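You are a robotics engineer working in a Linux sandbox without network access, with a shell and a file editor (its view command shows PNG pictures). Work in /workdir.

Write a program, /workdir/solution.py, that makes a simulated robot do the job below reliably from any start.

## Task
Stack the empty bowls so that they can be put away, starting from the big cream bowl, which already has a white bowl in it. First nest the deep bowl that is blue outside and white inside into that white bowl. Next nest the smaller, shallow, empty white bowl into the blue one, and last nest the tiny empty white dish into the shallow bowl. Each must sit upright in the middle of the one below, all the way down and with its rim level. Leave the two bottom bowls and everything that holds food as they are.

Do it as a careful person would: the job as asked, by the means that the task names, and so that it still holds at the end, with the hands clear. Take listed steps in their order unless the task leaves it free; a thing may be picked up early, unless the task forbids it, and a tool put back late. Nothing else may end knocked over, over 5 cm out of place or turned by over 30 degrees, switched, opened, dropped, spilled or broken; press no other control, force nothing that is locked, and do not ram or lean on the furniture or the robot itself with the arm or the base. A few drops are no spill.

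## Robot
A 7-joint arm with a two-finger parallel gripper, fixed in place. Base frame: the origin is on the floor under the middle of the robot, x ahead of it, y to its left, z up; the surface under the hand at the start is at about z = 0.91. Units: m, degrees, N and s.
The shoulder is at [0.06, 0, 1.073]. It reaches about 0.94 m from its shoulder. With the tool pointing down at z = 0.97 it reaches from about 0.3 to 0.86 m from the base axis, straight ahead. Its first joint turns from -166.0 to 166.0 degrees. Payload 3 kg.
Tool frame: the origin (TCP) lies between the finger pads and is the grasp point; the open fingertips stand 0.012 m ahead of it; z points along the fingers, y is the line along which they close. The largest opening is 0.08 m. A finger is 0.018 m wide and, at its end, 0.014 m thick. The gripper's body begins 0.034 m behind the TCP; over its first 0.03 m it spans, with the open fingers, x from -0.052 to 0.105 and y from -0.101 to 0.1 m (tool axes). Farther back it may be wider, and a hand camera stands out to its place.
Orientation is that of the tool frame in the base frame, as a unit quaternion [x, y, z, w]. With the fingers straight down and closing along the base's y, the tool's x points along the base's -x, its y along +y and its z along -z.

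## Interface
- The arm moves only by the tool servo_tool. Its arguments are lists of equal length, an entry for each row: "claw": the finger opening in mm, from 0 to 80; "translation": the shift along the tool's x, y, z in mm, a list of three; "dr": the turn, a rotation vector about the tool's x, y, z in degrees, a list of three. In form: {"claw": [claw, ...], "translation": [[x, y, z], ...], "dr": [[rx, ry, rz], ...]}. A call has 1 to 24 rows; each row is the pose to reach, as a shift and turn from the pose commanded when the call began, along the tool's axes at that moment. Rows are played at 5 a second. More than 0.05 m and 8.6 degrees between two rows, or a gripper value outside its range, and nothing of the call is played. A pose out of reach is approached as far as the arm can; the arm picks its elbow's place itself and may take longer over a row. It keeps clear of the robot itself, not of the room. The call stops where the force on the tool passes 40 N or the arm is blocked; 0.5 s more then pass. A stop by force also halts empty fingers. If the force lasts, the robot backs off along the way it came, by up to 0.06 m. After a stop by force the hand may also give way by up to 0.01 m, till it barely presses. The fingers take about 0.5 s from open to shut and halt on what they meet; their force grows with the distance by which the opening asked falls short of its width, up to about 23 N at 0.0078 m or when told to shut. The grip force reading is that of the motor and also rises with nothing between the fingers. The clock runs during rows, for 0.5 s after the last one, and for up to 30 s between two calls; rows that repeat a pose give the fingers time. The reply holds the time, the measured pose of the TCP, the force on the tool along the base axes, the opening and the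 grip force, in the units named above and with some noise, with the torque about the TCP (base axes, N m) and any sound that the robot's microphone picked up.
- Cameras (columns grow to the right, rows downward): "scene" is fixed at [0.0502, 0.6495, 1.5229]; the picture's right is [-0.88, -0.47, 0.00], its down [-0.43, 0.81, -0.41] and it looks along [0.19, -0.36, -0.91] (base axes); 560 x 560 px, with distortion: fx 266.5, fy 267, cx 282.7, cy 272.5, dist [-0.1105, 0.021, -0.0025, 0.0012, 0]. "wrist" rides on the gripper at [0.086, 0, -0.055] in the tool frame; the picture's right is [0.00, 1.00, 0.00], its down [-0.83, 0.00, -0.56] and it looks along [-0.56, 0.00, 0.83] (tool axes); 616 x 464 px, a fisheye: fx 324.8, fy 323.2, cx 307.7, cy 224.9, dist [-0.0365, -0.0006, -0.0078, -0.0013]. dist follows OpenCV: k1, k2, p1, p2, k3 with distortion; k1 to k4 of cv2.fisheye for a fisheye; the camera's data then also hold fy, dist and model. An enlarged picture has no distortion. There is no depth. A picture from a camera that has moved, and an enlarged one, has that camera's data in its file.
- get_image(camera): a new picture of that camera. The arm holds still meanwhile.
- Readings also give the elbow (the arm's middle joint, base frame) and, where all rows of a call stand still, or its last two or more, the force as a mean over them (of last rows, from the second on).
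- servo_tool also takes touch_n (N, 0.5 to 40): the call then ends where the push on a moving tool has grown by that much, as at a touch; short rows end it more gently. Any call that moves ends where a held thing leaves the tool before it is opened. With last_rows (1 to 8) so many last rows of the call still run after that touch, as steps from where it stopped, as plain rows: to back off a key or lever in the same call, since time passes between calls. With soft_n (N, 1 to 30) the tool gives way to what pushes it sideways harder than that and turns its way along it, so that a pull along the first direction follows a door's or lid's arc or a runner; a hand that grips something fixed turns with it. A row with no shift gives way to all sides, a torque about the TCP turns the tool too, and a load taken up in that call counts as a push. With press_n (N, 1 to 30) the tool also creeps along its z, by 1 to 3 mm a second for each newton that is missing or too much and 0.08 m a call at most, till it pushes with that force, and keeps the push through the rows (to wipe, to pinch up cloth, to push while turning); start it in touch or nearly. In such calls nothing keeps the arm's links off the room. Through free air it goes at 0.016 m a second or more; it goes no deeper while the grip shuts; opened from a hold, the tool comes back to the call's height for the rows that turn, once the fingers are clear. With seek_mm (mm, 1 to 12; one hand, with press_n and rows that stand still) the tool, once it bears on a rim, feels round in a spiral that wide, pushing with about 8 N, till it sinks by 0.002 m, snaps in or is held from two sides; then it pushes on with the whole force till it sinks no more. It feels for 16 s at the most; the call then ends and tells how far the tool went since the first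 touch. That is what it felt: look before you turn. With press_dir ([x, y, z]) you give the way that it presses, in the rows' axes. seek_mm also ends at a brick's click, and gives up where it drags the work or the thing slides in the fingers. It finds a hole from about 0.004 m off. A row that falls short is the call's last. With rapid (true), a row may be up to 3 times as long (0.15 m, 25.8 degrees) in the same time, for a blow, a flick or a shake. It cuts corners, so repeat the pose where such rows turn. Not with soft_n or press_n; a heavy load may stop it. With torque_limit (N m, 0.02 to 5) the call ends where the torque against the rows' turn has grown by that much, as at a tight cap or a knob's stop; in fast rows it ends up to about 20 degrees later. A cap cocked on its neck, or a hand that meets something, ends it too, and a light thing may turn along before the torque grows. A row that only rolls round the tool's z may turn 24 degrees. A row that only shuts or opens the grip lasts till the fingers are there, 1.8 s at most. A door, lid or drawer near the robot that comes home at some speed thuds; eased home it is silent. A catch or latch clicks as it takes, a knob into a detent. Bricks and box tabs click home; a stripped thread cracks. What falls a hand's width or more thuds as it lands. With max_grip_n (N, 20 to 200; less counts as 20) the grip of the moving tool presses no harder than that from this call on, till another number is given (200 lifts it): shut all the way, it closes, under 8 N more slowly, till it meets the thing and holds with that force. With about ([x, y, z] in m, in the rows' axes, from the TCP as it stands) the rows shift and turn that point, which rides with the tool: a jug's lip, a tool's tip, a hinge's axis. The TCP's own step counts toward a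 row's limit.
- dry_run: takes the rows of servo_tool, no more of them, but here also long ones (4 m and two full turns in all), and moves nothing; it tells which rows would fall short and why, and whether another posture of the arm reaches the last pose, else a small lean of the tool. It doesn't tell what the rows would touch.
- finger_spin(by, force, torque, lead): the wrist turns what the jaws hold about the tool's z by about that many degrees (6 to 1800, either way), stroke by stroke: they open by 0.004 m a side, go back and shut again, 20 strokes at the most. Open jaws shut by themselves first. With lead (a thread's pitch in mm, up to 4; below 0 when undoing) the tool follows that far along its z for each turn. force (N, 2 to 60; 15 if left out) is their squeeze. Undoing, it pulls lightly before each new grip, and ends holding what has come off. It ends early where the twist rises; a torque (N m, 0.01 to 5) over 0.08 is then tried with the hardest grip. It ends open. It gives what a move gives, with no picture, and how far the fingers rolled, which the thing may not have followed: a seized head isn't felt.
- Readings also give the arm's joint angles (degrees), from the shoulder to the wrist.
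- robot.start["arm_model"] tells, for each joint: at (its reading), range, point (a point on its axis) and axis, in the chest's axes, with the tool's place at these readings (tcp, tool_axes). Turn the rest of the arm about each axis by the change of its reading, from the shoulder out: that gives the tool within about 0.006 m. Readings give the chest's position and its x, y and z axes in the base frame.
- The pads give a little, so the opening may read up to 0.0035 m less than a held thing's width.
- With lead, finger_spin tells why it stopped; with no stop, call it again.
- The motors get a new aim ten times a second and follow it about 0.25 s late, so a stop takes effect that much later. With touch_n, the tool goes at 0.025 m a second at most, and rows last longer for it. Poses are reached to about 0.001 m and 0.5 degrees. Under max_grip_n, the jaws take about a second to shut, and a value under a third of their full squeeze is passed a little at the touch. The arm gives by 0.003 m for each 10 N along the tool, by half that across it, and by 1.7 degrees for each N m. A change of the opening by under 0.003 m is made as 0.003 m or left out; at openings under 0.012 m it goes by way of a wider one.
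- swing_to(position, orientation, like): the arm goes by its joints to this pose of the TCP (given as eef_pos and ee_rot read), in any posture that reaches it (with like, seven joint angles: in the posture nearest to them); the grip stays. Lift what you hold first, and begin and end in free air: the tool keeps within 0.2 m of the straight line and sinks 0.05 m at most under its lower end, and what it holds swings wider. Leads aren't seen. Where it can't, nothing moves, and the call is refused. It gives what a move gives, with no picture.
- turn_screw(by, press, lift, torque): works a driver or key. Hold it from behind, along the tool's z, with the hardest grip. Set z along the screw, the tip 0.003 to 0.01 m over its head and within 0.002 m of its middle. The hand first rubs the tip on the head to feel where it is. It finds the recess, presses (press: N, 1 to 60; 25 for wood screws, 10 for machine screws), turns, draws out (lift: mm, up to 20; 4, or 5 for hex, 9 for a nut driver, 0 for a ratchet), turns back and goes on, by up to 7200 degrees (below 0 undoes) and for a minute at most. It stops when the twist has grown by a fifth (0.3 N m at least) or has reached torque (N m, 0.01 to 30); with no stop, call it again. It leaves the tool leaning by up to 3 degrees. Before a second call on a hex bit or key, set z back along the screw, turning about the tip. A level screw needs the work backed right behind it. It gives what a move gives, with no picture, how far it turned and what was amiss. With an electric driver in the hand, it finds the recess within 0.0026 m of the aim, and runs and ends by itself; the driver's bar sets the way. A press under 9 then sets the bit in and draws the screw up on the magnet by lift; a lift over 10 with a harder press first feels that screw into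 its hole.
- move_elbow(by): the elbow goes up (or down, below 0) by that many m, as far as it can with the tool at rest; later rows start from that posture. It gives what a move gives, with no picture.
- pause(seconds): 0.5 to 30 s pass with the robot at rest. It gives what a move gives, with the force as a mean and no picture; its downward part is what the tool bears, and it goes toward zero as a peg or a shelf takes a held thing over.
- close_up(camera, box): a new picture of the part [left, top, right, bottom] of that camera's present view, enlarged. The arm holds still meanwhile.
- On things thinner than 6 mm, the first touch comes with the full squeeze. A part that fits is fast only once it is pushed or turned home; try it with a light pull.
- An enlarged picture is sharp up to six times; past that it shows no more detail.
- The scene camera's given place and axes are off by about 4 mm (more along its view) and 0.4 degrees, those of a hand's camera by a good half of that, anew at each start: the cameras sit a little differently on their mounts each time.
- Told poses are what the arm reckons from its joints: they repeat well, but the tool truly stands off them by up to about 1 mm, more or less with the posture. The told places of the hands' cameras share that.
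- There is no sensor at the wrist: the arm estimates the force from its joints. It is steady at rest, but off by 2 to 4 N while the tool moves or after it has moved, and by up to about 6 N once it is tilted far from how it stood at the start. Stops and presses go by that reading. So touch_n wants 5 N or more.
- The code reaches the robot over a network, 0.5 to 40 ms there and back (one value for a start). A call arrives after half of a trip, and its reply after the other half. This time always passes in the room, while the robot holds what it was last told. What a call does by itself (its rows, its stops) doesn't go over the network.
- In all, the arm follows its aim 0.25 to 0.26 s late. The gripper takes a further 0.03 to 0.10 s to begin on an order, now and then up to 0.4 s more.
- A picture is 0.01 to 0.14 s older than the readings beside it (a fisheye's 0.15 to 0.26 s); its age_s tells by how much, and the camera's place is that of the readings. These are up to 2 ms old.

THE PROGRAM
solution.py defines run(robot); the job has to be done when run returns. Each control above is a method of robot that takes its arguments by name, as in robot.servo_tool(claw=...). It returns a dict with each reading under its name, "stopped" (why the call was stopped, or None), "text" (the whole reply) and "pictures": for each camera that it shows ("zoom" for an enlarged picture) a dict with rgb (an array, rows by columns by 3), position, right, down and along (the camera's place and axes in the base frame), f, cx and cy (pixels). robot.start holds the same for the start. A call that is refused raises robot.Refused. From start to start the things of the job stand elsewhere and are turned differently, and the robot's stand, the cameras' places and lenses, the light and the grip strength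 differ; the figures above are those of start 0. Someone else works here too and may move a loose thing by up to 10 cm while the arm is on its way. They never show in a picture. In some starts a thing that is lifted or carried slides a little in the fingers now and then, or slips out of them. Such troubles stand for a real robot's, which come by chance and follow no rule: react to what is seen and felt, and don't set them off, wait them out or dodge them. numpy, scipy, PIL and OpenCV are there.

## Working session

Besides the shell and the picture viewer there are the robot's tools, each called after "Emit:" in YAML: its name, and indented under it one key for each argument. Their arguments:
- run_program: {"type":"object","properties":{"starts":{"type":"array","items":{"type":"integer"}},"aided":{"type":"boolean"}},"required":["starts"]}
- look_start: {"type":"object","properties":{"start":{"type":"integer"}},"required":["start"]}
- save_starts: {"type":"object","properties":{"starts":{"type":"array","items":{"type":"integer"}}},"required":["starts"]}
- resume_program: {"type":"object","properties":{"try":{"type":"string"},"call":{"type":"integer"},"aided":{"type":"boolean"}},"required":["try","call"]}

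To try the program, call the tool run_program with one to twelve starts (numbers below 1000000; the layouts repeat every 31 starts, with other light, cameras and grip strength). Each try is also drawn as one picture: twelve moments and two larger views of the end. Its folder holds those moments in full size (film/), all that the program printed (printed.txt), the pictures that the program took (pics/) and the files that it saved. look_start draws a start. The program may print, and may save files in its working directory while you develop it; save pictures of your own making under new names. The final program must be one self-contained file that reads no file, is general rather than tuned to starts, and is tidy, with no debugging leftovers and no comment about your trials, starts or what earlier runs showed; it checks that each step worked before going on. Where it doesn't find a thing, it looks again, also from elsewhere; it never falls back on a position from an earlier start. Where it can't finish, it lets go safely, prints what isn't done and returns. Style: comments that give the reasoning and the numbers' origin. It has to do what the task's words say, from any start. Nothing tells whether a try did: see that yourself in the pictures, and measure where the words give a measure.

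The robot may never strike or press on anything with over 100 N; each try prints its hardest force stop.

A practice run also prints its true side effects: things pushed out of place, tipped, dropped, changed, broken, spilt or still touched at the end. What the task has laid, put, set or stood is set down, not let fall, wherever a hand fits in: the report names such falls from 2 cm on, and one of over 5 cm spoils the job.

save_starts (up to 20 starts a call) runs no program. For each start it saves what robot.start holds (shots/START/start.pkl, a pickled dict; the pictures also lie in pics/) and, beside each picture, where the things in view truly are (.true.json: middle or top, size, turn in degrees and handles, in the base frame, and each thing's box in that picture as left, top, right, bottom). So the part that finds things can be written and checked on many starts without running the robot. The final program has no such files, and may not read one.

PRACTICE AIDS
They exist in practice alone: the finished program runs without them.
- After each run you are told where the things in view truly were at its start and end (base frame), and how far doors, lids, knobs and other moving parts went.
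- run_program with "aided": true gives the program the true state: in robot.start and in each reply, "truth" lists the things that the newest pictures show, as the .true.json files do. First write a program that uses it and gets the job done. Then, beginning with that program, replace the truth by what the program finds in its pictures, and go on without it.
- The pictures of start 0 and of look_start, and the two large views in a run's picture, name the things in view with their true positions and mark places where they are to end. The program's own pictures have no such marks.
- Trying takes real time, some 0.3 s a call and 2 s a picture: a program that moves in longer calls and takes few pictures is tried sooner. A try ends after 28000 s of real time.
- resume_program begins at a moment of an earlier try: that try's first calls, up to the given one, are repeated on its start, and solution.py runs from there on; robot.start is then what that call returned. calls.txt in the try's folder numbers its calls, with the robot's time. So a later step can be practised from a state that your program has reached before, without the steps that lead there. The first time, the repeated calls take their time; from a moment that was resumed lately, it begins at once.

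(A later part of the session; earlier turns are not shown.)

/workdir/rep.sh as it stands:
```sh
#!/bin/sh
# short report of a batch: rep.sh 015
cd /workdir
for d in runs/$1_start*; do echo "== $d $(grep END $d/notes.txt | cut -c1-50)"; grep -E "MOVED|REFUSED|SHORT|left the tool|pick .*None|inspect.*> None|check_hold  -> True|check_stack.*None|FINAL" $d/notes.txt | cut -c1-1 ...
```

Emit:
run_program:
  starts: [2,3,4,5,6,7,22,26]
  aided: true

```text
start 2: the program ran to its end; ended at 221 s after 147 calls; force stops 0; side effects: none; picture: runs/017_start2/film.png
truly, at the start (base frame, m): cereal bowl middle [0.399, 0.376, 0.944], turned 81.0 degrees; rice bowl top [0.49, 0.0, 0.926], turned -90.0 degrees; small white bowl middle [0.573, 0.382, 0.931], turned -90.0 degrees; rice bowl top [0.399, 0.376, 0.918], turned 81.0 degrees; sauce dish middle [0.705, 0.068, 0.923], turned -73.0 degrees; white bowl top [0.573, 0.382, 0.916], turned -90.0 degrees; lid middle [0.566, 0.58, 1.163], turned -87.0 degrees; serving bowl middle [0.49, 0.0, 0.96], turned -90.0 degrees; cereal bowl middle [0.49, 0.0, 0.952], turned -90.0 degrees
truly, at the end (base frame, m): cereal bowl middle [0.489, -0.003, 0.977], turned 12.0 degrees; rice bowl top [0.49, 0.0, 0.926], turned -90.0 degrees; small white bowl middle [0.489, -0.003, 0.971], turned -129.0 degrees; rice bowl top [0.489, -0.003, 0.951], turned 12.0 degrees; sauce dish middle [0.489, -0.003, 0.969], turned -159.0 degrees; white bowl top [0.489, -0.003, 0.957], turned -129.0 degrees; serving bowl middle [0.49, 0.0, 0.96], turned -90.0 degrees; cereal bowl middle [0.49, 0.0, 0.952], turned -90.0 degrees; lid middle [0.6, -0.188, 1.093], turned -90.0 degrees; soy sauce bottle middle [0.6, -0.188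, 1.004], turned -90.0 degrees; goji berry dish middle [0.74, 0.175, 0.928], turned -90.0 degrees; dial middle [0.7, -0.22, 0.958], turned to 0.0 degrees (shut 0.0, open 355.0); kitchen timer middle [0.7, -0.22, 0.927], turned -80.0 degrees
truly, parts that move: dial turns from 0 (shut) to 355 (open) degrees: 0 at the start, 0 to 0 on the way, 0 at the end; kitchen scale tare button slides from 0 (shut) to 2 (open) mm: -0 at the start, -0 to -0 on the way, -0 at the end
Done: all three bowls are nested.

start 3: the program ran to its end; ended at 206 s after 132 calls; force stops 0; side effects: none; picture: runs/017_start3/film.png
truly, at the start (base frame, m): cereal bowl middle [0.046, 0.47, 0.944], turned 15.0 degrees; rice bowl top [0.346, 0.347, 0.926], turned -45.0 degrees; small white bowl middle [0.135, 0.675, 0.931], turned -45.0 degrees; rice bowl top [0.046, 0.47, 0.918], turned 15.0 degrees; sauce dish middle [0.244, 0.543, 0.923], turned -101.0 degrees; white bowl top [0.135, 0.675, 0.916], turned -45.0 degrees; lid middle [-0.01, 0.81, 1.163], turned -42.0 degrees; peeled chestnut middle [-0.111, 0.672, 0.963], turned -159.0 degrees; peeled chestnut middle [-0.087, 0.675, 0.952], turned -143.0 degrees; peeled chestnut middle [-0.123, 0.694, 0.973], turned 136.0 degrees; peeled chestnut middle [-0.09, 0.701, 0.966], turned -50.0 degrees; peeled chestnut middle [-0.067, 0.706, 0.962], turned -152.0 degrees; peeled chestnut middle [-0.105, 0.67, 0.94], turned -28.0 degrees; peeled chestnut middle [-0.135, 0.663, 0.944], turned 141.0 degrees; peeled chestnut middle [-0.112, 0.719, 0.973], turned -144.0 degrees; peeled chestnut middle [-0.146, 0.71, 0.973], turned 82.0 degrees
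truly, at the end (base frame, m): cereal bowl middle [0.344, 0.344, 0.977], turned 28.0 degrees; rice bowl top [0.346, 0.346, 0.926], turned -44.0 degrees; small white bowl middle [0.344, 0.344, 0.971], turned -79.0 degrees; rice bowl top [0.344, 0.344, 0.951], turned 28.0 degrees; sauce dish middle [0.344, 0.344, 0.969], turned -11.0 degrees; white bowl top [0.344, 0.344, 0.957], turned -79.0 degrees; lid middle [0.557, 0.292, 1.093], turned -45.0 degrees; serving bowl middle [0.346, 0.347, 0.96], turned -45.0 degrees; cereal bowl middle [0.346, 0.346, 0.952], turned -44.0 degrees; soy sauce bottle middle [0.557, 0.292, 1.004], turned -45.0 degrees; dial middle [0.65, 0.34, 0.958], turned to 0.0 degrees (shut 0.0, open 355.0); goji berry dish middle [0.399, 0.647, 0.928], turned -45.0 degrees; kitchen timer middle [0.65, 0.34, 0.927], turned -35.0 degrees
truly, parts that move: dial turns from 0 (shut) to 355 (open) degrees: 0 at the start, 0 to 0 on the way, 0 at the end; kitchen scale tare button slides from 0 (shut) to 2 (open) mm: -0 at the start, -0 to -0 on the way, -0 at the end; cutlery drawer slides from 0 (shut) to 420 (open) mm: 0 at the start, 0 to 0 on the way, 0 at the end
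Done: all three bowls are nested.

start 4: the program ran to its end; ended at 234 s after 139 calls; force stops 1, the hardest at 40 N; side effects: none; picture: runs/017_start4/film.png
truly, at the start (base frame, m): cereal bowl middle [0.042, 0.54, 0.944], turned -64.0 degrees; rice bowl top [0.346, 0.417, 0.926], turned -45.0 degrees; small white bowl middle [0.135, 0.746, 0.931], turned -45.0 degrees; rice bowl top [0.042, 0.54, 0.918], turned -64.0 degrees; sauce dish middle [0.218, 0.598, 0.923], turned -16.0 degrees; white bowl top [0.135, 0.746, 0.916], turned -45.0 degrees; spring onion piece middle [-0.343, 0.559, 0.954], turned 22.0 degrees; spring onion piece middle [-0.358, 0.558, 0.955], turned 28.0 degrees; ginger slice middle [-0.375, 0.544, 0.952], turned -45.0 degrees; garlic clove middle [-0.398, 0.53, 0.954], turned -114.0 degrees; spring onion piece middle [-0.377, 0.564, 0.956], turned -164.0 degrees; clay pot middle [-0.389, 0.601, 0.993], turned -45.0 degrees; front right burner knob middle [-0.248, 0.477, 0.866], turned to 180.0 degrees (shut 0.0, open 270.0); spring onion piece middle [-0.43, 0.542, 0.959], turned 140.0 degrees; ginger slice middle [-0.443, 0.529, 0.963], turned -56.0 degrees; rear right burner knob middle [-0.331, 0.394, 0.866], turned to 0.0 degrees (shut 0.0, open 270.0)
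truly, at the end (base frame, m): cereal bowl middle [0.346, 0.414, 0.977], turned -44.0 degrees; rice bowl top [0.346, 0.417, 0.926], turned -45.0 degrees; small white bowl middle [0.346, 0.415, 0.972], turned -74.0 degrees; rice bowl top [0.346, 0.414, 0.951], turned -44.0 degrees; sauce dish middle [0.345, 0.414, 0.97], turned 75.0 degrees; white bowl top [0.345, 0.415, 0.957], turned -74.0 degrees; lid middle [0.557, 0.362, 1.093], turned -45.0 degrees; serving bowl middle [0.346, 0.417, 0.96], turned -45.0 degrees; cereal bowl middle [0.346, 0.417, 0.952], turned -45.0 degrees; soy sauce bottle middle [0.557, 0.362, 1.004], turned -45.0 degrees; dial middle [0.65, 0.41, 0.958], turned to 0.0 degrees (shut 0.0, open 355.0); goji berry dish middle [0.399, 0.718, 0.928], turned -45.0 degrees; kitchen timer middle [0.65, 0.41, 0.927], turned -35.0 degrees
truly, parts that move: front right burner knob turns from 0 (shut) to 270 (open) degrees: 180 at the start, 180 to 180 on the way, 180 at the end; rear right burner knob turns from 0 (shut) to 270 (open) degrees: 0 at the start, 0 to 0 on the way, 0 at the end; dial turns from 0 (shut) to 355 (open) degrees: 0 at the start, 0 to 0 on the way, 0 at the end; kitchen scale tare button slides from 0 (shut) to 2 (open) mm: -0 at the start, -0 to -0 on the way, -0 at the end; cutlery drawer slides from 0 (shut) to 420 (open) mm: 0 at the start, 0 to 0 on the way, 0 at the end
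Done: all three bowls are nested.

start 5: the program ran to its end; ended at 204 s after 131 calls; force stops 0; side effects: none; picture: runs/017_start5/film.png
truly, at the start (base frame, m): cereal bowl middle [0.081, 0.463, 0.944], turned -107.0 degrees; rice bowl top [0.346, 0.346, 0.926], turned -45.0 degrees; small white bowl middle [0.135, 0.675, 0.931], turned -45.0 degrees; rice bowl top [0.081, 0.463, 0.918], turned -107.0 degrees; sauce dish middle [0.229, 0.591, 0.923], turned 153.0 degrees; white bowl top [0.135, 0.675, 0.916], turned -45.0 degrees; lid middle [0.557, 0.291, 1.093], turned -45.0 degrees; serving bowl middle [0.346, 0.346, 0.96], turned -45.0 degrees; cereal bowl middle [0.346, 0.346, 0.952], turned -45.0 degrees; soy sauce bottle middle [0.557, 0.291, 1.004], turned -45.0 degrees; dial middle [0.651, 0.339, 0.958], turned to 0.0 degrees (shut 0.0, open 355.0)
truly, at the end (base frame, m): cereal bowl middle [0.348, 0.348, 0.977], turned -131.0 degrees; rice bowl top [0.347, 0.347, 0.926], turned -45.0 degrees; small white bowl middle [0.347, 0.348, 0.972], turned -79.0 degrees; rice bowl top [0.348, 0.348, 0.951], turned -131.0 degrees; sauce dish middle [0.345, 0.348, 0.97], turned 134.0 degrees; white bowl top [0.347, 0.348, 0.957], turned -79.0 degrees; lid middle [0.557, 0.291, 1.093], turned -45.0 degrees; serving bowl middle [0.346, 0.346, 0.96], turned -45.0 degrees; cereal bowl middle [0.347, 0.347, 0.952], turned -45.0 degrees; soy sauce bottle middle [0.557, 0.291, 1.004], turned -45.0 degrees; dial middle [0.651, 0.339, 0.958], turned to 0.0 degrees (shut 0.0, open 355.0); goji berry dish middle [0.4, 0.647, 0.928], turned -45.0 degrees; kitchen timer middle [0.651, 0.339, 0.927], turned -35.0 degrees
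truly, parts that move: dial turns from 0 (shut) to 355 (open) degrees: 0 at the start, 0 to 0 on the way, 0 at the end; kitchen scale tare button slides from 0 (shut) to 2 (open) mm: -0 at the start, -0 to -0 on the way, -0 at the end; cutlery drawer slides from 0 (shut) to 420 (open) mm: 0 at the start, 0 to 0 on the way, 0 at the end
Done: all three bowls are nested.

start 6: the program ran to its end; ended at 205 s after 131 calls; force stops 1, the hardest at 40 N; side effects: none; picture: runs/017_start6/film.png
truly, at the start (base frame, m): cereal bowl middle [0.0, 0.619, 0.944], turned -138.0 degrees; rice bowl top [0.346, 0.417, 0.926], turned -45.0 degrees; small white bowl middle [0.135, 0.746, 0.931], turned -45.0 degrees; rice bowl top [0.0, 0.619, 0.918], turned -138.0 degrees; sauce dish middle [0.206, 0.631, 0.923], turned -8.0 degrees; white bowl top [0.135, 0.746, 0.916], turned -45.0 degrees; serving bowl middle [0.346, 0.417, 0.96], turned -45.0 degrees; cereal bowl middle [0.346, 0.417, 0.952], turned -45.0 degrees; lid middle [0.557, 0.362, 1.093], turned -45.0 degrees; soy sauce bottle middle [0.557, 0.362, 1.004], turned -45.0 degrees
truly, at the end (base frame, m): cereal bowl middle [0.348, 0.416, 0.977], turned 154.0 degrees; rice bowl top [0.346, 0.417, 0.926], turned -45.0 degrees; small white bowl middle [0.347, 0.416, 0.972], turned -74.0 degrees; rice bowl top [0.348, 0.416, 0.951], turned 154.0 degrees; sauce dish middle [0.348, 0.415, 0.969], turned -30.0 degrees; white bowl top [0.347, 0.416, 0.957], turned -74.0 degrees; lid middle [0.557, 0.362, 1.093], turned -45.0 degrees; serving bowl middle [0.346, 0.417, 0.96], turned -45.0 degrees; cereal bowl middle [0.346, 0.417, 0.952], turned -45.0 degrees; soy sauce bottle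 middle [0.557, 0.362, 1.004], turned -45.0 degrees; dial middle [0.651, 0.41, 0.958], turned to 0.0 degrees (shut 0.0, open 355.0); goji berry dish middle [0.4, 0.718, 0.928], turned -45.0 degrees; kitchen timer middle [0.651, 0.41, 0.927], turned -35.0 degrees
truly, parts that move: dial turns from 0 (shut) to 355 (open) degrees: 0 at the start, 0 to 0 on the way, 0 at the end; kitchen scale tare button slides from 0 (shut) to 2 (open) mm: -0 at the start, -0 to -0 on the way, -0 at the end
Done: all three bowls are nested.

start 7: the program ran to its end; ended at 228 s after 137 calls; force stops 0; side effects: none; picture: runs/017_start7/film.png
truly, at the start (base frame, m): cereal bowl middle [0.015, 0.525, 0.944], turned -143.0 degrees; rice bowl top [0.311, 0.382, 0.926], turned -45.0 degrees; small white bowl middle [0.099, 0.711, 0.931], turned -45.0 degrees; rice bowl top [0.015, 0.525, 0.918], turned -143.0 degrees; sauce dish middle [0.444, 0.588, 0.923], turned 125.0 degrees; white bowl top [0.099, 0.711, 0.916], turned -45.0 degrees; front right burner knob middle [-0.284, 0.442, 0.866], turned to 180.0 degrees (shut 0.0, open 270.0); spring onion piece middle [-0.378, 0.523, 0.954], turned 22.0 degrees; spring onion piece middle [-0.393, 0.523, 0.955], turned 28.0 degrees; ginger slice middle [-0.411, 0.508, 0.952], turned -45.0 degrees; rear right burner knob middle [-0.366, 0.359, 0.866], turned to 0.0 degrees (shut 0.0, open 270.0); spring onion piece middle [-0.412, 0.529, 0.956], turned -164.0 degrees; garlic clove middle [-0.433, 0.495, 0.954], turned -114.0 degrees; peeled chestnut middle [-0.147, 0.707, 0.963], turned -159.0 degrees; peeled chestnut middle [-0.17, 0.698, 0.944], turned 141.0 degrees; clay pot middle [-0.424, 0.566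, 0.993], turned -45.0 degrees
truly, at the end (base frame, m): cereal bowl middle [0.315, 0.383, 0.977], turned -149.0 degrees; rice bowl top [0.312, 0.382, 0.926], turned -45.0 degrees; small white bowl middle [0.316, 0.383, 0.971], turned -74.0 degrees; rice bowl top [0.315, 0.383, 0.951], turned -149.0 degrees; sauce dish middle [0.316, 0.382, 0.969], turned 126.0 degrees; white bowl top [0.316, 0.383, 0.957], turned -74.0 degrees; lid middle [0.522, 0.327, 1.093], turned -45.0 degrees; serving bowl middle [0.311, 0.382, 0.96], turned -45.0 degrees; cereal bowl middle [0.312, 0.382, 0.952], turned -45.0 degrees; soy sauce bottle middle [0.522, 0.327, 1.004], turned -45.0 degrees; dial middle [0.615, 0.375, 0.958], turned to 0.0 degrees (shut 0.0, open 355.0); goji berry dish middle [0.364, 0.683, 0.928], turned -45.0 degrees; kitchen timer middle [0.615, 0.375, 0.927], turned -35.0 degrees
truly, parts that move: front right burner knob turns from 0 (shut) to 270 (open) degrees: 180 at the start, 180 to 180 on the way, 180 at the end; rear right burner knob turns from 0 (shut) to 270 (open) degrees: 0 at the start, 0 to 0 on the way, 0 at the end; dial turns from 0 (shut) to 355 (open) degrees: 0 at the start, 0 to 0 on the way, 0 at the end; kitchen scale tare button slides from 0 (shut) to 2 (open) mm: -0 at the start, -0 to -0 on the way, -0 at the end; cutlery drawer slides from 0 (shut) to 420 (open) mm: 0 at the start, 0 to 0 on the way, 0 at the end
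Done: all three bowls are nested.

start 22: the program ran to its end; ended at 247 s after 160 calls; force stops 0; side effects: none; picture: runs/017_start22/film.png
truly, at the start (base frame, m): cereal bowl middle [0.349, 0.466, 0.944], turned -173.0 degrees; rice bowl top [0.44, 0.05, 0.926], turned -90.0 degrees; small white bowl middle [0.349, 0.287, 0.931], turned 124.0 degrees; rice bowl top [0.349, 0.466, 0.918], turned -173.0 degrees; sauce dish middle [0.574, 0.244, 0.923], turned 72.0 degrees; white bowl top [0.349, 0.287, 0.916], turned 124.0 degrees; lid middle [0.516, 0.63, 1.163], turned -87.0 degrees; peeled chestnut middle [0.366, 0.589, 0.952], turned 172.0 degrees; peeled chestnut middle [0.346, 0.604, 0.963], turned 156.0 degrees; peeled chestnut middle [0.402, 0.596, 0.962], turned 163.0 degrees; peeled chestnut middle [0.383, 0.609, 0.966], turned -95.0 degrees; peeled chestnut middle [0.354, 0.627, 0.973], turned 91.0 degrees; peeled chestnut middle [0.393, 0.598, 0.944], turned -26.0 degrees; peeled chestnut middle [0.324, 0.614, 0.944], turned 96.0 degrees; serving bowl middle [0.44, 0.05, 0.96], turned -90.0 degrees; peeled chestnut middle [0.379, 0.637, 0.973], turned 171.0 degrees
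truly, at the end (base frame, m): cereal bowl middle [0.439, 0.047, 0.977], turned 137.0 degrees; rice bowl top [0.44, 0.05, 0.926], turned -90.0 degrees; small white bowl middle [0.439, 0.047, 0.972], turned 87.0 degrees; rice bowl top [0.439, 0.047, 0.951], turned 137.0 degrees; sauce dish middle [0.441, 0.045, 0.97], turned -13.0 degrees; white bowl top [0.44, 0.047, 0.957], turned 87.0 degrees; lid middle [0.55, -0.138, 1.093], turned -90.0 degrees; serving bowl middle [0.44, 0.05, 0.96], turned -90.0 degrees; cereal bowl middle [0.44, 0.05, 0.952], turned -90.0 degrees; soy sauce bottle middle [0.55, -0.138, 1.004], turned -90.0 degrees; dial middle [0.65, -0.17, 0.958], turned to 0.0 degrees (shut 0.0, open 355.0); goji berry dish middle [0.69, 0.225, 0.928], turned -90.0 degrees; kitchen timer middle [0.65, -0.17, 0.927], turned -80.0 degrees
truly, parts that move: dial turns from 0 (shut) to 355 (open) degrees: 0 at the start, 0 to 0 on the way, 0 at the end; kitchen scale tare button slides from 0 (shut) to 2 (open) mm: -0 at the start, -0 to -0 on the way, -0 at the end
Done: all three bowls are nested.

start 26: the program ran to its end; ended at 216 s after 147 calls; force stops 0; side effects: none; picture: runs/017_start26/film.png
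truly, at the start (base frame, m): cereal bowl middle [0.448, -0.018, 0.944], turned -155.0 degrees; rice bowl top [0.311, -0.311, 0.926], turned -135.0 degrees; small white bowl middle [0.64, -0.1, 0.931], turned -135.0 degrees; rice bowl top [0.448, -0.018, 0.918], turned -155.0 degrees; sauce dish middle [0.578, -0.235, 0.923], turned 47.0 degrees; white bowl top [0.64, -0.1, 0.916], turned -135.0 degrees; lid middle [0.775, 0.045, 1.163], turned -132.0 degrees; lid middle [0.814, 0.111, 1.153], turned -83.0 degrees; peeled chestnut middle [0.671, 0.102, 0.962], turned 118.0 degrees; oil bottle middle [0.775, 0.045, 1.039], turned -132.0 degrees; peeled chestnut middle [0.666, 0.125, 0.966], turned -140.0 degrees; peeled chestnut middle [0.636, 0.147, 0.963], turned 111.0 degrees; peeled chestnut middle [0.658, 0.158, 0.973], turned 46.0 degrees; peeled chestnut middle [0.64, 0.122, 0.952], turned 127.0 degrees; peeled chestnut middle [0.683, 0.147, 0.973], turned 126.0 degrees; peeled chestnut middle [0.665, 0.11, 0.944], turned -71.0 degrees
truly, at the end (base frame, m): cereal bowl middle [0.31, -0.312, 0.977], turned 110.0 degrees; rice bowl top [0.311, -0.311, 0.926], turned -135.0 degrees; small white bowl middle [0.31, -0.312, 0.972], turned -176.0 degrees; rice bowl top [0.31, -0.312, 0.951], turned 110.0 degrees; sauce dish middle [0.313, -0.31, 0.969], turned 19.0 degrees; white bowl top [0.31, -0.312, 0.957], turned -176.0 degrees; lid middle [0.256, -0.522, 1.093], turned -135.0 degrees; serving bowl middle [0.311, -0.311, 0.96], turned -135.0 degrees; cereal bowl middle [0.311, -0.311, 0.952], turned -135.0 degrees; soy sauce bottle middle [0.256, -0.522, 1.004], turned -135.0 degrees; dial middle [0.304, -0.615, 0.958], turned to 0.0 degrees (shut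 0.0, open 355.0); kitchen timer middle [0.304, -0.615, 0.927], turned -125.0 degrees; goji berry dish middle [0.612, -0.364, 0.928], turned -135.0 degrees
truly, parts that move: toaster oven heat dial turns from 0 (shut) to 270 (open) degrees: 0 at the start, 0 to 0 on the way, 0 at the end; dial turns from 0 (shut) to 355 (open) degrees: 0 at the start, 0 to 0 on the way, 0 at the end; front right burner knob turns from 0 (shut) to 270 (open) degrees: 180 at the start, 180 to 180 on the way, 180 at the end
Done: all three bowls are nested.
```

```bash
cd /workdir && ./rep.sh 017; grep -B4 -A4 -E "40 N|passed 40|force" runs/017_start4/notes.txt runs/017_start6/notes.txt | cut -c1-220 | head -60
```

```text
== runs/017_start2  221.3 END 45 pictures 493 s real
 102.5 MOVED sh [0.573, 0.382, 0.931] [0.512, 0.374, 0.931] 0 tcp [0.5742, 0.3799, 1.0534]
 104.2 #27 pick sh Rim([0.574, 0.38, 0.95],0.0) -> None w 55.0 tcp [0.5726, 0.3824, 0.9857]
 221.3 FINAL ('blue', [-1.0, -3.0, 25.0], 0) ('sh', [0.0, 0.0, -6.0], 0) ('dish', [0.0, 0.0, -2.0], 0)
   widths: blue 4.0 sh 71.8 dish 35.7  sweeps 1
== runs/017_start22  246.8 END 46 pictures 514 s real
 246.8 FINAL ('blue', [-1.0, -3.0, 25.0], 0) ('sh', [0.0, 0.0, -5.0], 0) ('dish', [2.0, -2.0, -2.0], 0)
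   widths: blue 3.2 sh 74.8 dish 40.7 dish 39.3  sweeps 1
== runs/017_start26  215.6 END 45 pictures 521 s real
  48.6 MOVED blue [0.448, -0.018, 0.944] [0.513, 0.052, 0.944] 0 tcp [0.3423, -0.0136, 1.0759]
  50.2 #17 pick blue Rim([0.448, -0.019, 0.978],0.0) -> None w 30.5 tcp [0.3625, -0.0132, 1.0135]
 215.6 FINAL ('blue', [-1.0, -1.0, 25.0], 0) ('sh', [0.0, 0.0, -5.0], 0) ('dish', [3.0, 2.0, -3.0], 0)
   widths: blue 4.8 sh 72.7 dish 37.0  sweeps 1
== runs/017_start3  205.9 END 40 pictures 408 s real
  67.6 #19 check_hold  -> True held [0.3445, 0.3517, 1.1056] tilt 1.8 err [-2.0, 4.6, 2.6] true tilt 1 w 4.0
 205.9 FINAL ('blue', [-2.0, -2.0, 25.0], 0) ('sh', [0.0, 0.0, -6.0], 0) ('dish', [0.0, 0.0, -2.0], 0)
   widths: blue 4.0 sh 73.3 dish 38.3  sweeps 1
== runs/017_start4  234.0 END 40 pictures 437 s real
  93.3 #19 check_hold  -> True held [0.3412, 0.4181, 1.1084] tilt 3.7 err [-2.6, 3.9, 3.4] true tilt 1 w 3.6
 234.0 FINAL ('blue', [0.0, -3.0, 25.0], 0) ('sh', [0.0, 1.0, -5.0], 1) ('dish', [-1.0, -1.0, -2.0], 1)
   widths: blue 3.6 sh 73.0 dish 36.8  sweeps 1
== runs/017_start5  203.6 END 40 pictures 430 s real
 203.6 FINAL ('blue', [1.0, 1.0, 25.0], 0) ('sh', [-1.0, 0.0, -5.0], 1) ('dish', [-2.0, 0.0, -2.0], 1)
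   widths: blue 3.5 sh 73.6 dish 37.0  sweeps 1
== runs/017_start6  205.4 END 40 pictures 395 s real
 205.4 FINAL ('blue', [2.0, -1.0, 25.0], 0) ('sh', [-1.0, 0.0, -5.0], 0) ('dish', [1.0, -1.0, -3.0], 0)
   widths: blue 4.8 sh 73.4 dish 40.1  sweeps 1
== runs/017_start7  227.6 END 40 pictures 437 s real
 227.6 FINAL ('blue', [3.0, 1.0, 25.0], 0) ('sh', [1.0, 0.0, -6.0], 1) ('dish', [0.0, -1.0, -2.0], 1)
   widths: blue 4.4 sh 72.7 dish 39.1  sweeps 1
```

```bash
cd /workdir && grep -B3 -A3 " stop " runs/017_start4/notes.txt | cut -c1-220 | head -70; echo; grep " stop " runs/017_start*/notes.txt | cut -c1-200; cat runs/017_start4/printed.txt
```

```text
  93.3 #18 check_stack  blue -> [0.0, 0.0, 0.0] held [0.3467, 0.4176, 1.1058] tilt 0.6 err [1.9, 1.4, 0.8] true tilt 1 w 3.6
  93.3    fit blue 1 [0.3412, 0.4181, 1.1084] tilt 3.7 err [-2.6, 3.9, 3.4] true tilt 1 0.49
  93.3 #19 check_hold  -> True held [0.3412, 0.4181, 1.1084] tilt 3.7 err [-2.6, 3.9, 3.4] true tilt 1 w 3.6
  98.5 stop [0.2924, 0.4569, 1.0046] [2.6, 0.4, -1.5] w 0.0036  the row's line, as far along as the tool got
  98.5 #19 press_to [0.293, 0.456, 0.996] .. 0.01 -> True w 3.6 tcp [0.2924, 0.4569, 1.0046]
 101.9 #19 let_go blue -> None w 15.6 tcp [0.2816, 0.4679, 1.0522]
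 101.9 #19 place blue -59.92 -> None 
--
 146.7 #27 choose_yaw sh Rim([0.349, 0.415, 0.99],0.0) .. 29.85 -> 85.15 
 151.7    fit blue 1 [0.3484, 0.4159, 1.0098] tilt 0.5 err [-0.3, 0.7, -1.2] true tilt 0 0.97
 151.7 #28 check_stack  sh -> [0.0, 0.0, 0.0] held [0.3495, 0.415, 1.0766] tilt 0.2 err [0.5, 1.0, 0.6] true tilt 0 w 73.2
 156.5 stop [0.3488, 0.415, 0.985] [3.2, 1.5, 0.9] w 0.0734  the row's line, as far along as the tool got
 156.5 #28 press_to [0.349, 0.415, 0.979] .. 0.01 -> True w 73.4 tcp [0.3488, 0.415, 0.985]
 161.2 #28 let_go sh -> None w 54.6 tcp [0.3488, 0.4141, 1.037]
 161.2 #28 place sh 29.85 -> None 
--
 206.5 #36 choose_yaw dish Rim([0.346, 0.414, 0.98],0.0) .. 0.00 -> 55.38 
 211.3    fit blue 1 [0.3464, 0.4155, 1.0088] tilt 0.5 err [0.7, 1.4, -2.2] true tilt 0 0.96
 211.3 #37 check_stack  dish -> [0.0, 0.0, 0.0] held [0.347, 0.4146, 1.0588] tilt 0.2 err [0.0, 0.6, 0.8] true tilt 0 w 37.2
 215.9 stop [0.3457, 0.4141, 0.9838] [1.7, -0.7, -0.7] w 0.0374  the row's line, as far along as the tool got
 215.9 #37 press_to [0.346, 0.414, 0.978] .. 0.01 -> True w 37.4 tcp [0.3457, 0.4141, 0.9838]
 217.8 stop [0.3458, 0.4141, 0.9854] [2.6, 0.2, 0.3] w 0.0244 ); the commanded pose is now the measured one
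 220.1 #37 let_go dish -> None w 21.6 tcp [0.346, 0.4135, 1.0354]
 220.1 #37 place dish -110.08 -> None 
 234.0    sight dish 3 1 [[Rim([0.345, 0.414, 0.981],0.7),0.82],[Rim([0.319, 0.415, 0.981],3.8),0.23]]

runs/017_start2/notes.txt:  74.0 stop [0.4193, -0.0005, 1.0049] [-0.6, 0.5, -2.9] w 0.004  the row's line, as far along as the tool got
runs/017_start2/notes.txt: 143.9 stop [0.4901, -0.003, 0.9847] [1.3, 1.7, 1.0] w 0.0722  the row's line, as far along as the tool got
runs/017_start2/notes.txt: 202.6 stop [0.489, -0.0023, 0.9826] [-1.1, 0.7, 0.8] w 0.0361  the row's line, as far along as the tool got
runs/017_start22/notes.txt:  71.6 stop [0.3698, 0.0652, 1.0098] [0.5, 0.8, -1.7] w 0.0031  the row's line, as far along as the tool got
runs/017_start22/notes.txt:  72.7 stop [0.3688, 0.0642, 1.0096] [-0.2, 0.6, -1.9] w 0.0031  the row's line, as far along as the tool got
runs/017_start22/notes.txt: 126.0 stop [0.439, 0.0475, 0.9848] [0.5, 0.0, 1.3] w 0.0752  the row's line, as far along as the tool got
runs/017_start22/notes.txt: 185.7 stop [0.4389, 0.0453, 0.9844] [0.7, 1.2, 1.9] w 0.0426  the row's line, as far along as the tool got
runs/017_start22/notes.txt: 228.7 stop [0.4387, 0.0459, 0.9838] [-0.2, -0.1, -0.5] w 0.0405  the row's line, as far along as the tool got
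runs/017_start26/notes.txt:  88.9 stop [0.2662, -0.2569, 1.0043] [0.9, -2.7, -0.7] w 0.0048  the row's line, as far along as the tool got
runs/017_start26/notes.txt: 140.5 stop [0.3107, -0.313, 0.9999] [-1.5, 0.3, -2.0] w 0.0732  the row's line, as far along as the tool got
runs/017_start26/notes.txt: 142.5 stop [0.3109, -0.3124, 0.9852] [0.3, 0.2, 0.2] w 0.0732  the row's line, as far along as the tool got
runs/017_start26/notes.txt: 197.5 stop [0.3101, -0.3129, 0.9836] [0.1, -0.1, -0.2] w 0.0384  the row's line, as far along as the tool got
runs/017_start3/notes.txt:  72.4 stop [0.293, 0.3863, 1.0064] [-1.3, -1.4, -3.0] w 0.004  the row's line, as far along as the tool got
runs/017_start3/notes.txt:  73.5 stop [0.2922, 0.3864, 1.0053] [-1.7, -1.4, -3.0] w 0.004  the row's line, as far along as the tool got
runs/017_start3/notes.txt: 129.9 stop [0.3475, 0.3441, 0.9849] [-1.1, 1.0, 1.4] w 0.0736  the row's line, as far along as the tool got
runs/017_start3/notes.txt: 187.9 stop [0.3439, 0.3438, 0.9844] [-2.7, -0.6, 1.8] w 0.0399  the row's line, as far along as the tool got
runs/017_start4/notes.txt:  98.5 stop [0.2924, 0.4569, 1.0046] [2.6, 0.4, -1.5] w 0.0036  the row's line, as far along as the tool got
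runs/017_start4/notes.txt: 156.5 stop [0.3488, 0.415, 0.985] [3.2, 1.5, 0.9] w 0.0734  the row's line, as far along as the tool got
runs/017_start4/notes.txt: 215.9 stop [0.3457, 0.4141, 0.9838] [1.7, -0.7, -0.7] w 0.0374  the row's line, as far along as the tool got
runs/017_start4/notes.txt: 217.8 stop [0.3458, 0.4141, 0.9854] [2.6, 0.2, 0.3] w 0.0244 ); the commanded pose is now the measured one
runs/017_start5/notes.txt:  74.0 stop [0.3114, 0.409, 1.0049] [-2.4, -1.0, 0.6] w 0.0035  the row's line, as far along as the tool got
runs/017_start5/notes.txt: 130.2 stop [0.3494, 0.3491, 0.985] [-2.0, -1.5, 2.4] w 0.0741  the row's line, as far along as the tool got
runs/017_start5/notes.txt: 185.6 stop [0.3488, 0.3476, 0.9828] [-0.7, -1.6, 2.5] w 0.0374  the row's line, as far along as the tool got
runs/017_start6/notes.txt:  77.0 stop [0.3065, 0.3585, 1.0044] [0.3, -1.0, -3.0] w 0.0048  the row's line, as far along as the tool got
runs/017_start6/notes.txt: 132.1 stop [0.3473, 0.417, 0.9852] [-1.4, 0.0, -0.7] w 0.0741  the row's line, as far along as the tool got
runs/017_start6/notes.txt: 133.8 stop [0.3471, 0.4165, 0.9865] [0.4, 0.4, -1.3] w 0.0551 ); the commanded pose is now the measured one
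runs/017_start6/notes.txt: 186.6 stop [0.3475, 0.4156, 0.9846] [-0.8, 0.4, -0.4] w 0.0439  the row's line, as far along as the tool got
runs/017_start7/notes.txt:  95.6 stop [0.251, 0.4223, 1.0049] [0.2, 1.7, -0.2] w 0.0044  the row's line, as far along as the tool got
runs/017_start7/notes.txt: 152.9 stop [0.3106, 0.3849, 0.9843] [-1.3, 2.0, 3.1] w 0.0731  the row's line, as far along as the tool got
runs/017_start7/notes.txt: 208.2 stop [0.3147, 0.3828, 0.9844] [-1.4, -0.7, 0.8] w 0.0409  the row's line, as far along as the tool got
Done: all three bowls are nested.
```

```bash
cd /workdir && cat runs/017_start22/notes.txt | cut -c1-200 | tail -42; ls runs/017_start4; head -5 runs/017_start4/calls.txt | cut -c1-300
```

```text
 126.0 #28 press_to [0.439, 0.047, 0.979] .. 0.01 -> True w 75.2 tcp [0.439, 0.0475, 0.9848]
 130.4 #28 let_go sh -> None w 55.0 tcp [0.4383, 0.0467, 1.0365]
 130.4 #28 place sh 19.85 -> None 
 143.8    sight sh 3 1 [[Rim([0.439, 0.046, 0.99],1.3),0.78],[Rim([0.429, 0.063, 0.993],4.8),0.30]]
 143.8 #31 inspect sh [0.439, 0.047, 0.99] -> Rim([0.439, 0.046, 0.99],1.3) [0.4387, 0.0458, 0.99] tilt 1.3 err [-0.5, -1.6, -1.0] true tilt 0
 143.8 #31 seated sh Rim([0.439, 0.046, 0.99],1.3) -> True 
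 143.8 #31 leads dish [,,,] -> [[0.572, 0.244, 0.938],[0.572, 0.242, 0.937],[0.572, 0.238, 0.937],[0.36, 0.311, 0.934]] 
 151.9    sight dish 3 1 [[Rim([0.573, 0.242, 0.932],0.0),0.80],[Rim([0.62, 0.317, 0.934],0.0),0.14]]
 151.9 #34 inspect dish [0.572, 0.244, 0.938] -> Rim([0.573, 0.242, 0.934],0.0) [0.5726, 0.2421, 0.9335] tilt 0.0 err [-1.4, -1.9, -0.5] true tilt 0
 151.9 #34 seated dish Rim([0.573, 0.242, 0.934],0.0) -> False 
 151.9 #34 choose_yaw dish Rim([0.573, 0.242, 0.934],0.0) .. 0 -> 205.28 
 160.4    fit dish 1 [0.573, 0.2422, 0.9329] tilt 0.0 err [-1.0, -1.8, -1.1] true tilt 0 0.89
 162.0    fit dish 1 [0.5733, 0.2429, 0.9325] tilt 0.0 err [-0.7, -1.1, -1.5] true tilt 0 0.75
 166.3 #36 press_to [0.573, 0.243, 0.936] .. 0.00 -> True w 22.1 tcp [0.5729, 0.2425, 0.9366]
 171.8 #36 pick dish Rim([0.573, 0.242, 0.934],0.0) -> 179.95 w 40.7 tcp [0.573, 0.2426, 0.937]
 175.8 #36 choose_yaw dish Rim([0.439, 0.046, 0.98],0.0) .. 90.00 -> 96.90 
 181.2    fit blue 1 [0.4378, 0.0472, 1.0088] tilt 0.4 err [-1.2, -0.1, -2.2] true tilt 0 0.98
 181.2 #37 check_stack  dish -> [0.0, 0.0, 0.0] held [0.4381, 0.0462, 1.0603] tilt 0.1 err [-0.9, 1.2, 1.3] true tilt 0 w 41.9
 185.7 stop [0.4389, 0.0453, 0.9844] [0.7, 1.2, 1.9] w 0.0426  the row's line, as far along as the tool got
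 185.7 #37 press_to [0.439, 0.046, 0.978] .. 0.01 -> True w 42.6 tcp [0.4389, 0.0453, 0.9844]
 190.2 #37 let_go dish -> None w 21.6 tcp [0.4387, 0.046, 1.0356]
 190.2 #37 place dish 179.95 -> None 
 204.0    sight dish 3 1 [[Rim([0.431, 0.042, 0.98],1.0),0.79],[Rim([0.417, 0.044, 0.976],3.5),0.28]]
 204.0 #40 inspect dish [0.439, 0.046, 0.98] -> Rim([0.431, 0.042, 0.98],1.0) [0.4311, 0.0419, 0.9799] tilt 1.0 err [-1.0, -0.3, -1.1] true tilt 0
 204.0 #40 seated dish Rim([0.431, 0.042, 0.98],1.0) -> False 
 204.0 #40 choose_yaw dish Rim([0.431, 0.042, 0.98],1.0) .. 0 -> 6.44 
 208.3    fit dish 1 [0.4309, 0.0427, 0.9806] tilt 1.0 err [-1.1, 0.5, -0.4] true tilt 0 0.86
 209.9    fit dish 1 [0.431, 0.0429, 0.9796] tilt 1.0 err [-1.1, 0.7, -1.4] true tilt 0 0.72
 214.1 #42 press_to [0.431, 0.043, 0.982] .. 0.00 -> True w 22.0 tcp [0.4302, 0.0437, 0.9828]
 219.6 #42 pick dish Rim([0.431, 0.042, 0.98],1.0) -> -0.17 w 39.3 tcp [0.4306, 0.0434, 0.9831]
 223.1 #42 choose_yaw dish Rim([0.439, 0.046, 0.98],0.0) .. 0.00 -> 6.90 
 224.2    fit blue 1 [0.4393, 0.047, 1.0097] tilt 0.4 err [0.3, -0.3, -1.3] true tilt 0 0.97
 224.2 #43 check_stack  dish -> [0.0, 0.0, 0.0] held [0.4387, 0.0457, 1.0595] tilt 0.3 err [-1.4, -0.2, 0.5] true tilt 2 w 39.9
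 228.7 stop [0.4387, 0.0459, 0.9838] [-0.2, -0.1, -0.5] w 0.0405  the row's line, as far along as the tool got
 228.7 #43 press_to [0.439, 0.046, 0.978] .. 0.01 -> True w 40.5 tcp [0.4387, 0.0459, 0.9838]
 233.2 #43 let_go dish -> None w 21.6 tcp [0.439, 0.0458, 1.0349]
 233.2 #43 place dish -0.17 -> None 
 246.8    sight dish 3 1 [[Rim([0.44, 0.044, 0.98],0.2),0.80],[Rim([0.421, 0.064, 0.978],7.0),0.24]]
 246.8 #46 inspect dish [0.439, 0.046, 0.98] -> Rim([0.44, 0.044, 0.98],0.2) [0.4398, 0.044, 0.9798] tilt 0.2 err [-1.2, -1.0, -1.2] true tilt 0
 246.8 #46 seated dish Rim([0.44, 0.044, 0.98],0.2) -> True 
 246.8 FINAL ('blue', [-1.0, -3.0, 25.0], 0) ('sh', [0.0, 0.0, -5.0], 0) ('dish', [2.0, -2.0, -2.0], 0)
 246.8 END 46 pictures 514 s real
calls.txt
film
film.png
log.pkl
notes.txt
pics
printed.txt
solution.py
1 0.1 s dry_run
2 0.1 s dry_run
3 0.1 s dry_run
4 2.7 s servo_tool
5 7.8 s servo_tool
```

```bash
cd /workdir && grep -n -E "^1[0-9]+ 21[5-9]" runs/017_start4/calls.txt | cut -c1-400; grep -E "^[0-9]+ 13[2-6]\." runs/017_start6/calls.txt | cut -c1-400; grep -B6 -A8 "commanded pose is now" runs/017_start6/notes.txt | cut -c1-200; ls runs/017_start6/film
```

```text
127:127 215.9 s servo_tool
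128:128 217.0 s servo_tool
129:129 217.8 s servo_tool
85 132.1 s servo_tool
86 133.2 s servo_tool
87 133.8 s servo_tool
88 136.2 s servo_tool
 117.9 #27 pick sh Rim([0.135, 0.742, 0.95],0.0) -> 19.93 w 73.4 tcp [0.1349, 0.7473, 0.9438]
 122.6 #27 choose_yaw sh Rim([0.347, 0.416, 0.99],0.0) .. 19.93 -> 75.38 
 127.6    fit blue 1 [0.3484, 0.4172, 1.0096] tilt 0.6 err [0.7, 1.0, -1.4] true tilt 0 0.92
 127.6 #28 check_stack  sh -> [0.0, 0.0, 0.0] held [0.3463, 0.4157, 1.0739] tilt 0.4 err [0.3, 1.8, 0.9] true tilt 0 w 73.8
 132.1 stop [0.3473, 0.417, 0.9852] [-1.4, 0.0, -0.7] w 0.0741  the row's line, as far along as the tool got
 132.1 #28 press_to [0.347, 0.416, 0.979] .. 0.01 -> True w 74.1 tcp [0.3473, 0.417, 0.9852]
 133.8 stop [0.3471, 0.4165, 0.9865] [0.4, 0.4, -1.3] w 0.0551 ); the commanded pose is now the measured one
 136.2 #28 let_go sh -> None w 55.1 tcp [0.3471, 0.417, 1.0363]
 136.2 #28 place sh 19.93 -> None 
 150.1    sight sh 3 1 [[Rim([0.347, 0.415, 0.99],0.5),0.73],[Rim([0.329, 0.418, 0.995],5.0),0.30]]
 150.1 #31 inspect sh [0.347, 0.416, 0.99] -> Rim([0.347, 0.415, 0.99],0.5) [0.3468, 0.4154, 0.9898] tilt 0.5 err [-0.1, -0.6, -1.2] true tilt 0
 150.1 #31 seated sh Rim([0.347, 0.415, 0.99],0.5) -> True 
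 150.1 #31 leads dish [,,,] -> [[0.205, 0.627, 0.938],[0.208, 0.625, 0.939],[0.21, 0.622, 0.934],[0.335, -0.195, 0.934]] 
 159.3    sight dish 3 1 [[Rim([0.208, 0.63, 0.934],0.0),0.67],[Rim([0.351, 0.61, 0.933],0.0),0.12]]
 159.3 #34 inspect dish [0.205, 0.627, 0.938] -> Rim([0.208, 0.63, 0.934],0.0) [0.2079, 0.6296, 0.9335] tilt 0.0 err [1.9, -1.4, -0.5] true tilt 0
00_0s.png
01_11s.png
02_33s.png
03_45s.png
04_68s.png
05_80s.png
06_101s.png
07_118s.png
08_147s.png
09_165s.png
10_194s.png
11_205s.png
```

```bash
cd /workdir && cat > solution.py <<'E'
import numpy as np
def run(robot):
    print({k:v for k,v in robot.start.items() if k in('t','eef_pos','wrist_force','grip_width','gripper_force')})
    r=robot.servo_tool(claw=[55.0],translation=[[0,0,0]],dr=[[0,0,0]])
    print(r['text'])
E
```

```text
(no output)
```

Emit:
resume_program:
  try: "017_start6"
  call: 86
  aided: true

```text
start 6: the program ran to its end; ended at 134 s after 1 calls; force stops 1, the hardest at 40 N; side effects: none; picture: runs/018_start6/film.png
truly, at the start (base frame, m): cereal bowl middle [0.0, 0.619, 0.944], turned -138.0 degrees; rice bowl top [0.346, 0.417, 0.926], turned -45.0 degrees; small white bowl middle [0.135, 0.746, 0.931], turned -45.0 degrees; rice bowl top [0.0, 0.619, 0.918], turned -138.0 degrees; sauce dish middle [0.206, 0.631, 0.923], turned -8.0 degrees; white bowl top [0.135, 0.746, 0.916], turned -45.0 degrees; serving bowl middle [0.346, 0.417, 0.96], turned -45.0 degrees; cereal bowl middle [0.346, 0.417, 0.952], turned -45.0 degrees; lid middle [0.557, 0.362, 1.093], turned -45.0 degrees; soy sauce bottle middle [0.557, 0.362, 1.004], turned -45.0 degrees
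truly, at the end (base frame, m): cereal bowl middle [0.347, 0.416, 0.977], turned 154.0 degrees; rice bowl top [0.346, 0.417, 0.926], turned -45.0 degrees; small white bowl middle [0.347, 0.416, 0.972], turned -74.0 degrees; rice bowl top [0.348, 0.416, 0.951], turned 154.0 degrees; sauce dish middle [0.206, 0.631, 0.923], turned -8.0 degrees; white bowl top [0.347, 0.416, 0.957], turned -74.0 degrees; serving bowl middle [0.346, 0.417, 0.96], turned -45.0 degrees; cereal bowl middle [0.346, 0.417, 0.952], turned -45.0 degrees; soy sauce bottle middle [0.557, 0.362, 1.004], turned -45.0 degrees; lid middle [0.557, 0.362, 1.093], turned -45.0 degrees; dial middle [0.651, 0.41, 0.958], turned to 0.0 degrees (shut 0.0, open 355.0); kitchen timer middle [0.651, 0.41, 0.927], turned -35.0 degrees; goji berry dish middle [0.4, 0.718, 0.928], turned -45.0 degrees; star anise middle [0.225, 0.829, 0.923], turned -26.0 degrees; kitchen scale middle [0.757, 0.276, 0.919], turned -45.0 degrees; star anise middle [0.202, 0.83, 0.921], turned -45.0 degrees
truly, parts that move: dial turns from 0 (shut) to 355 (open) degrees: 0 at the start, 0 to 0 on the way, 0 at the end
{'t': 133.2, 'eef_pos': [0.3474, 0.4169, 0.9863], 'wrist_force': [-0.4, 0.3, -2.3], 'grip_width': 0.0741, 'gripper_force': 0.0}
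t: 133.8
eef_pos: [0.3472, 0.4168, 0.9867]
ee_rot: [-0.612, 0.791, 0.0, 0.002]
wrist_force: [0.4, 0.4, -1.3]
mean force: [-2.35, -2.46, 7.43]
ft_torque: [-0.13, 0.26, 0.26]
grip_width: 0.0551
gripper_force: 0.1
joint angles: [65.2, -1.0, -9.8, 133.2, -0.4, 47.5, -19.6]
elbow: [0.1049, 0.0631, 1.3899]
joints allow a turn about the tool's z of: [130.0, -180.0]
chest position: [-0.0001, 0.0001, 1.0729]
chest axes: [[1.0, 0.0, 0.0], [0.0, 1.0, 0.0], [0.0, 0.0, 1.0]]
stops so far: 1, the hardest at 40 N
stopped in row 1: the force on the tool passed its limit at 40 N (the readings are from after the stop); the commanded pose is now the measured one
```

```bash
cd /workdir && cat > solution.py <<'E'
import numpy as np
def run(robot):
    for c in (77,74,71,68,64,60,55):
        r=robot.servo_tool(claw=[float(c)],translation=[[0,0,0]],dr=[[0,0,0]])
        print(c,{k:r.get(k) for k in('t','eef_pos','wrist_force','mean force','grip_width','gripper_force','stopped')})
    r=robot.get_image(camera='wrist')
    print([ (t['name'],t['centre'],t.get('tilt')) for t in r['truth'] if 'bowl' in t['name'] and 'centre' in t])
E
```

```text
(no output)
```

Emit:
resume_program:
  try: "017_start6"
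  call: 86
  aided: true

```text
start 6: the program ran to its end; ended at 140 s after 8 calls; force stops 0; side effects: none; picture: runs/019_start6/film.png
truly, at the start (base frame, m): cereal bowl middle [0.0, 0.619, 0.944], turned -138.0 degrees; rice bowl top [0.346, 0.417, 0.926], turned -45.0 degrees; small white bowl middle [0.135, 0.746, 0.931], turned -45.0 degrees; rice bowl top [0.0, 0.619, 0.918], turned -138.0 degrees; sauce dish middle [0.206, 0.631, 0.923], turned -8.0 degrees; white bowl top [0.135, 0.746, 0.916], turned -45.0 degrees; serving bowl middle [0.346, 0.417, 0.96], turned -45.0 degrees; cereal bowl middle [0.346, 0.417, 0.952], turned -45.0 degrees; lid middle [0.557, 0.362, 1.093], turned -45.0 degrees; soy sauce bottle middle [0.557, 0.362, 1.004], turned -45.0 degrees
truly, at the end (base frame, m): cereal bowl middle [0.347, 0.416, 0.977], turned 154.0 degrees; rice bowl top [0.346, 0.417, 0.926], turned -45.0 degrees; small white bowl middle [0.347, 0.416, 0.972], turned -74.0 degrees; rice bowl top [0.347, 0.416, 0.951], turned 154.0 degrees; sauce dish middle [0.206, 0.631, 0.923], turned -8.0 degrees; white bowl top [0.347, 0.415, 0.957], turned -74.0 degrees; serving bowl middle [0.346, 0.417, 0.96], turned -45.0 degrees; cereal bowl middle [0.346, 0.417, 0.952], turned -45.0 degrees; soy sauce bottle middle [0.557, 0.362, 1.004], turned -45.0 degrees; lid middle [0.557, 0.362, 1.093], turned -45.0 degrees; dial middle [0.651, 0.41, 0.958], turned to 0.0 degrees (shut 0.0, open 355.0); kitchen timer middle [0.651, 0.41, 0.927], turned -35.0 degrees; goji berry dish middle [0.4, 0.718, 0.928], turned -45.0 degrees; star anise middle [0.225, 0.829, 0.923], turned -26.0 degrees; kitchen scale middle [0.757, 0.276,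 0.919], turned -45.0 degrees; star anise middle [0.202, 0.83, 0.921], turned -45.0 degrees
truly, parts that move: dial turns from 0 (shut) to 355 (open) degrees: 0 at the start, 0 to 0 on the way, 0 at the end
77 {'t': 133.9, 'eef_pos': [0.3474, 0.4169, 0.9858], 'wrist_force': [-0.2, 0.5, -2.4], 'mean force': [-0.27, 0.44, -2.36], 'grip_width': 0.0738, 'gripper_force': 0.1, 'stopped': None}
74 {'t': 134.6, 'eef_pos': [0.3474, 0.4169, 0.9859], 'wrist_force': [-0.2, 0.4, -2.4], 'mean force': [-0.29, 0.47, -2.33], 'grip_width': 0.0738, 'gripper_force': 0.1, 'stopped': None}
71 {'t': 136.0, 'eef_pos': [0.3474, 0.4168, 0.9869], 'wrist_force': [1.3, 1.1, -1.0], 'mean force': [0.96, 0.94, -0.88], 'grip_width': 0.0677, 'gripper_force': 0.0, 'stopped': None}
68 {'t': 137.2, 'eef_pos': [0.3474, 0.4168, 0.9869], 'wrist_force': [1.1, 1.2, -0.9], 'mean force': [1.2, 1.03, -0.96], 'grip_width': 0.0677, 'gripper_force': 0.0, 'stopped': None}
64 {'t': 138.4, 'eef_pos': [0.3474, 0.4168, 0.9869], 'wrist_force': [1.2, 1.0, -0.9], 'mean force': [1.21, 1.04, -0.97], 'grip_width': 0.0636, 'gripper_force': 0.1, 'stopped': None}
60 {'t': 139.1, 'eef_pos': [0.3474, 0.4168, 0.9869], 'wrist_force': [1.2, 1.0, -1.1], 'mean force': [1.23, 0.99, -0.99], 'grip_width': 0.0598, 'gripper_force': 0.1, 'stopped': None}
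55 {'t': 139.8, 'eef_pos': [0.3474, 0.4168, 0.9869], 'wrist_force': [1.3, 1.0, -0.9], 'mean force': [1.22, 1.01, -1.0], 'grip_width': 0.0547, 'gripper_force': 0.0, 'stopped': None}
[('cereal bowl', [0.347, 0.416, 0.977], 0), ('small white bowl', [0.347, 0.416, 0.972], 1), ('serving bowl', [0.346, 0.417, 0.96], 0), ('cereal bowl', [0.346, 0.417, 0.952], 0)]
```

```bash
cd /workdir && grep -E "^[0-9]+ 18[4-9]\." runs/017_start22/calls.txt; grep -E "^[0-9]+ 21[5-9]\." runs/017_start4/calls.txt; cat > solution.py <<'E'
import numpy as np
def run(robot):
    w=1000*robot.start['grip_width']
    def show():
        r=robot.get_image(camera='wrist')
        print([ (t['name'],t['centre'],t.get('tilt')) for t in r['truth'] if t['name'] in ('sauce dish','small white bowl') and 'centre' in t])
    show()
    cl=list(np.arange(w-2,22,-2.0))+[22.0]
    r=robot.servo_tool(claw=[float(c) for c in cl],translation=[[0,0,0]]*len(cl),dr=[[0,0,0]]*len(cl))
    print(w,{k:r.get(k) for k in('t','eef_pos','wrist_force','mean force','grip_width','gripper_force','stopped')})
    show()
E
```

```text
120 185.7 s servo_tool
121 186.8 s servo_tool
122 187.9 s servo_tool
127 215.9 s servo_tool
128 217.0 s servo_tool
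129 217.8 s servo_tool
```

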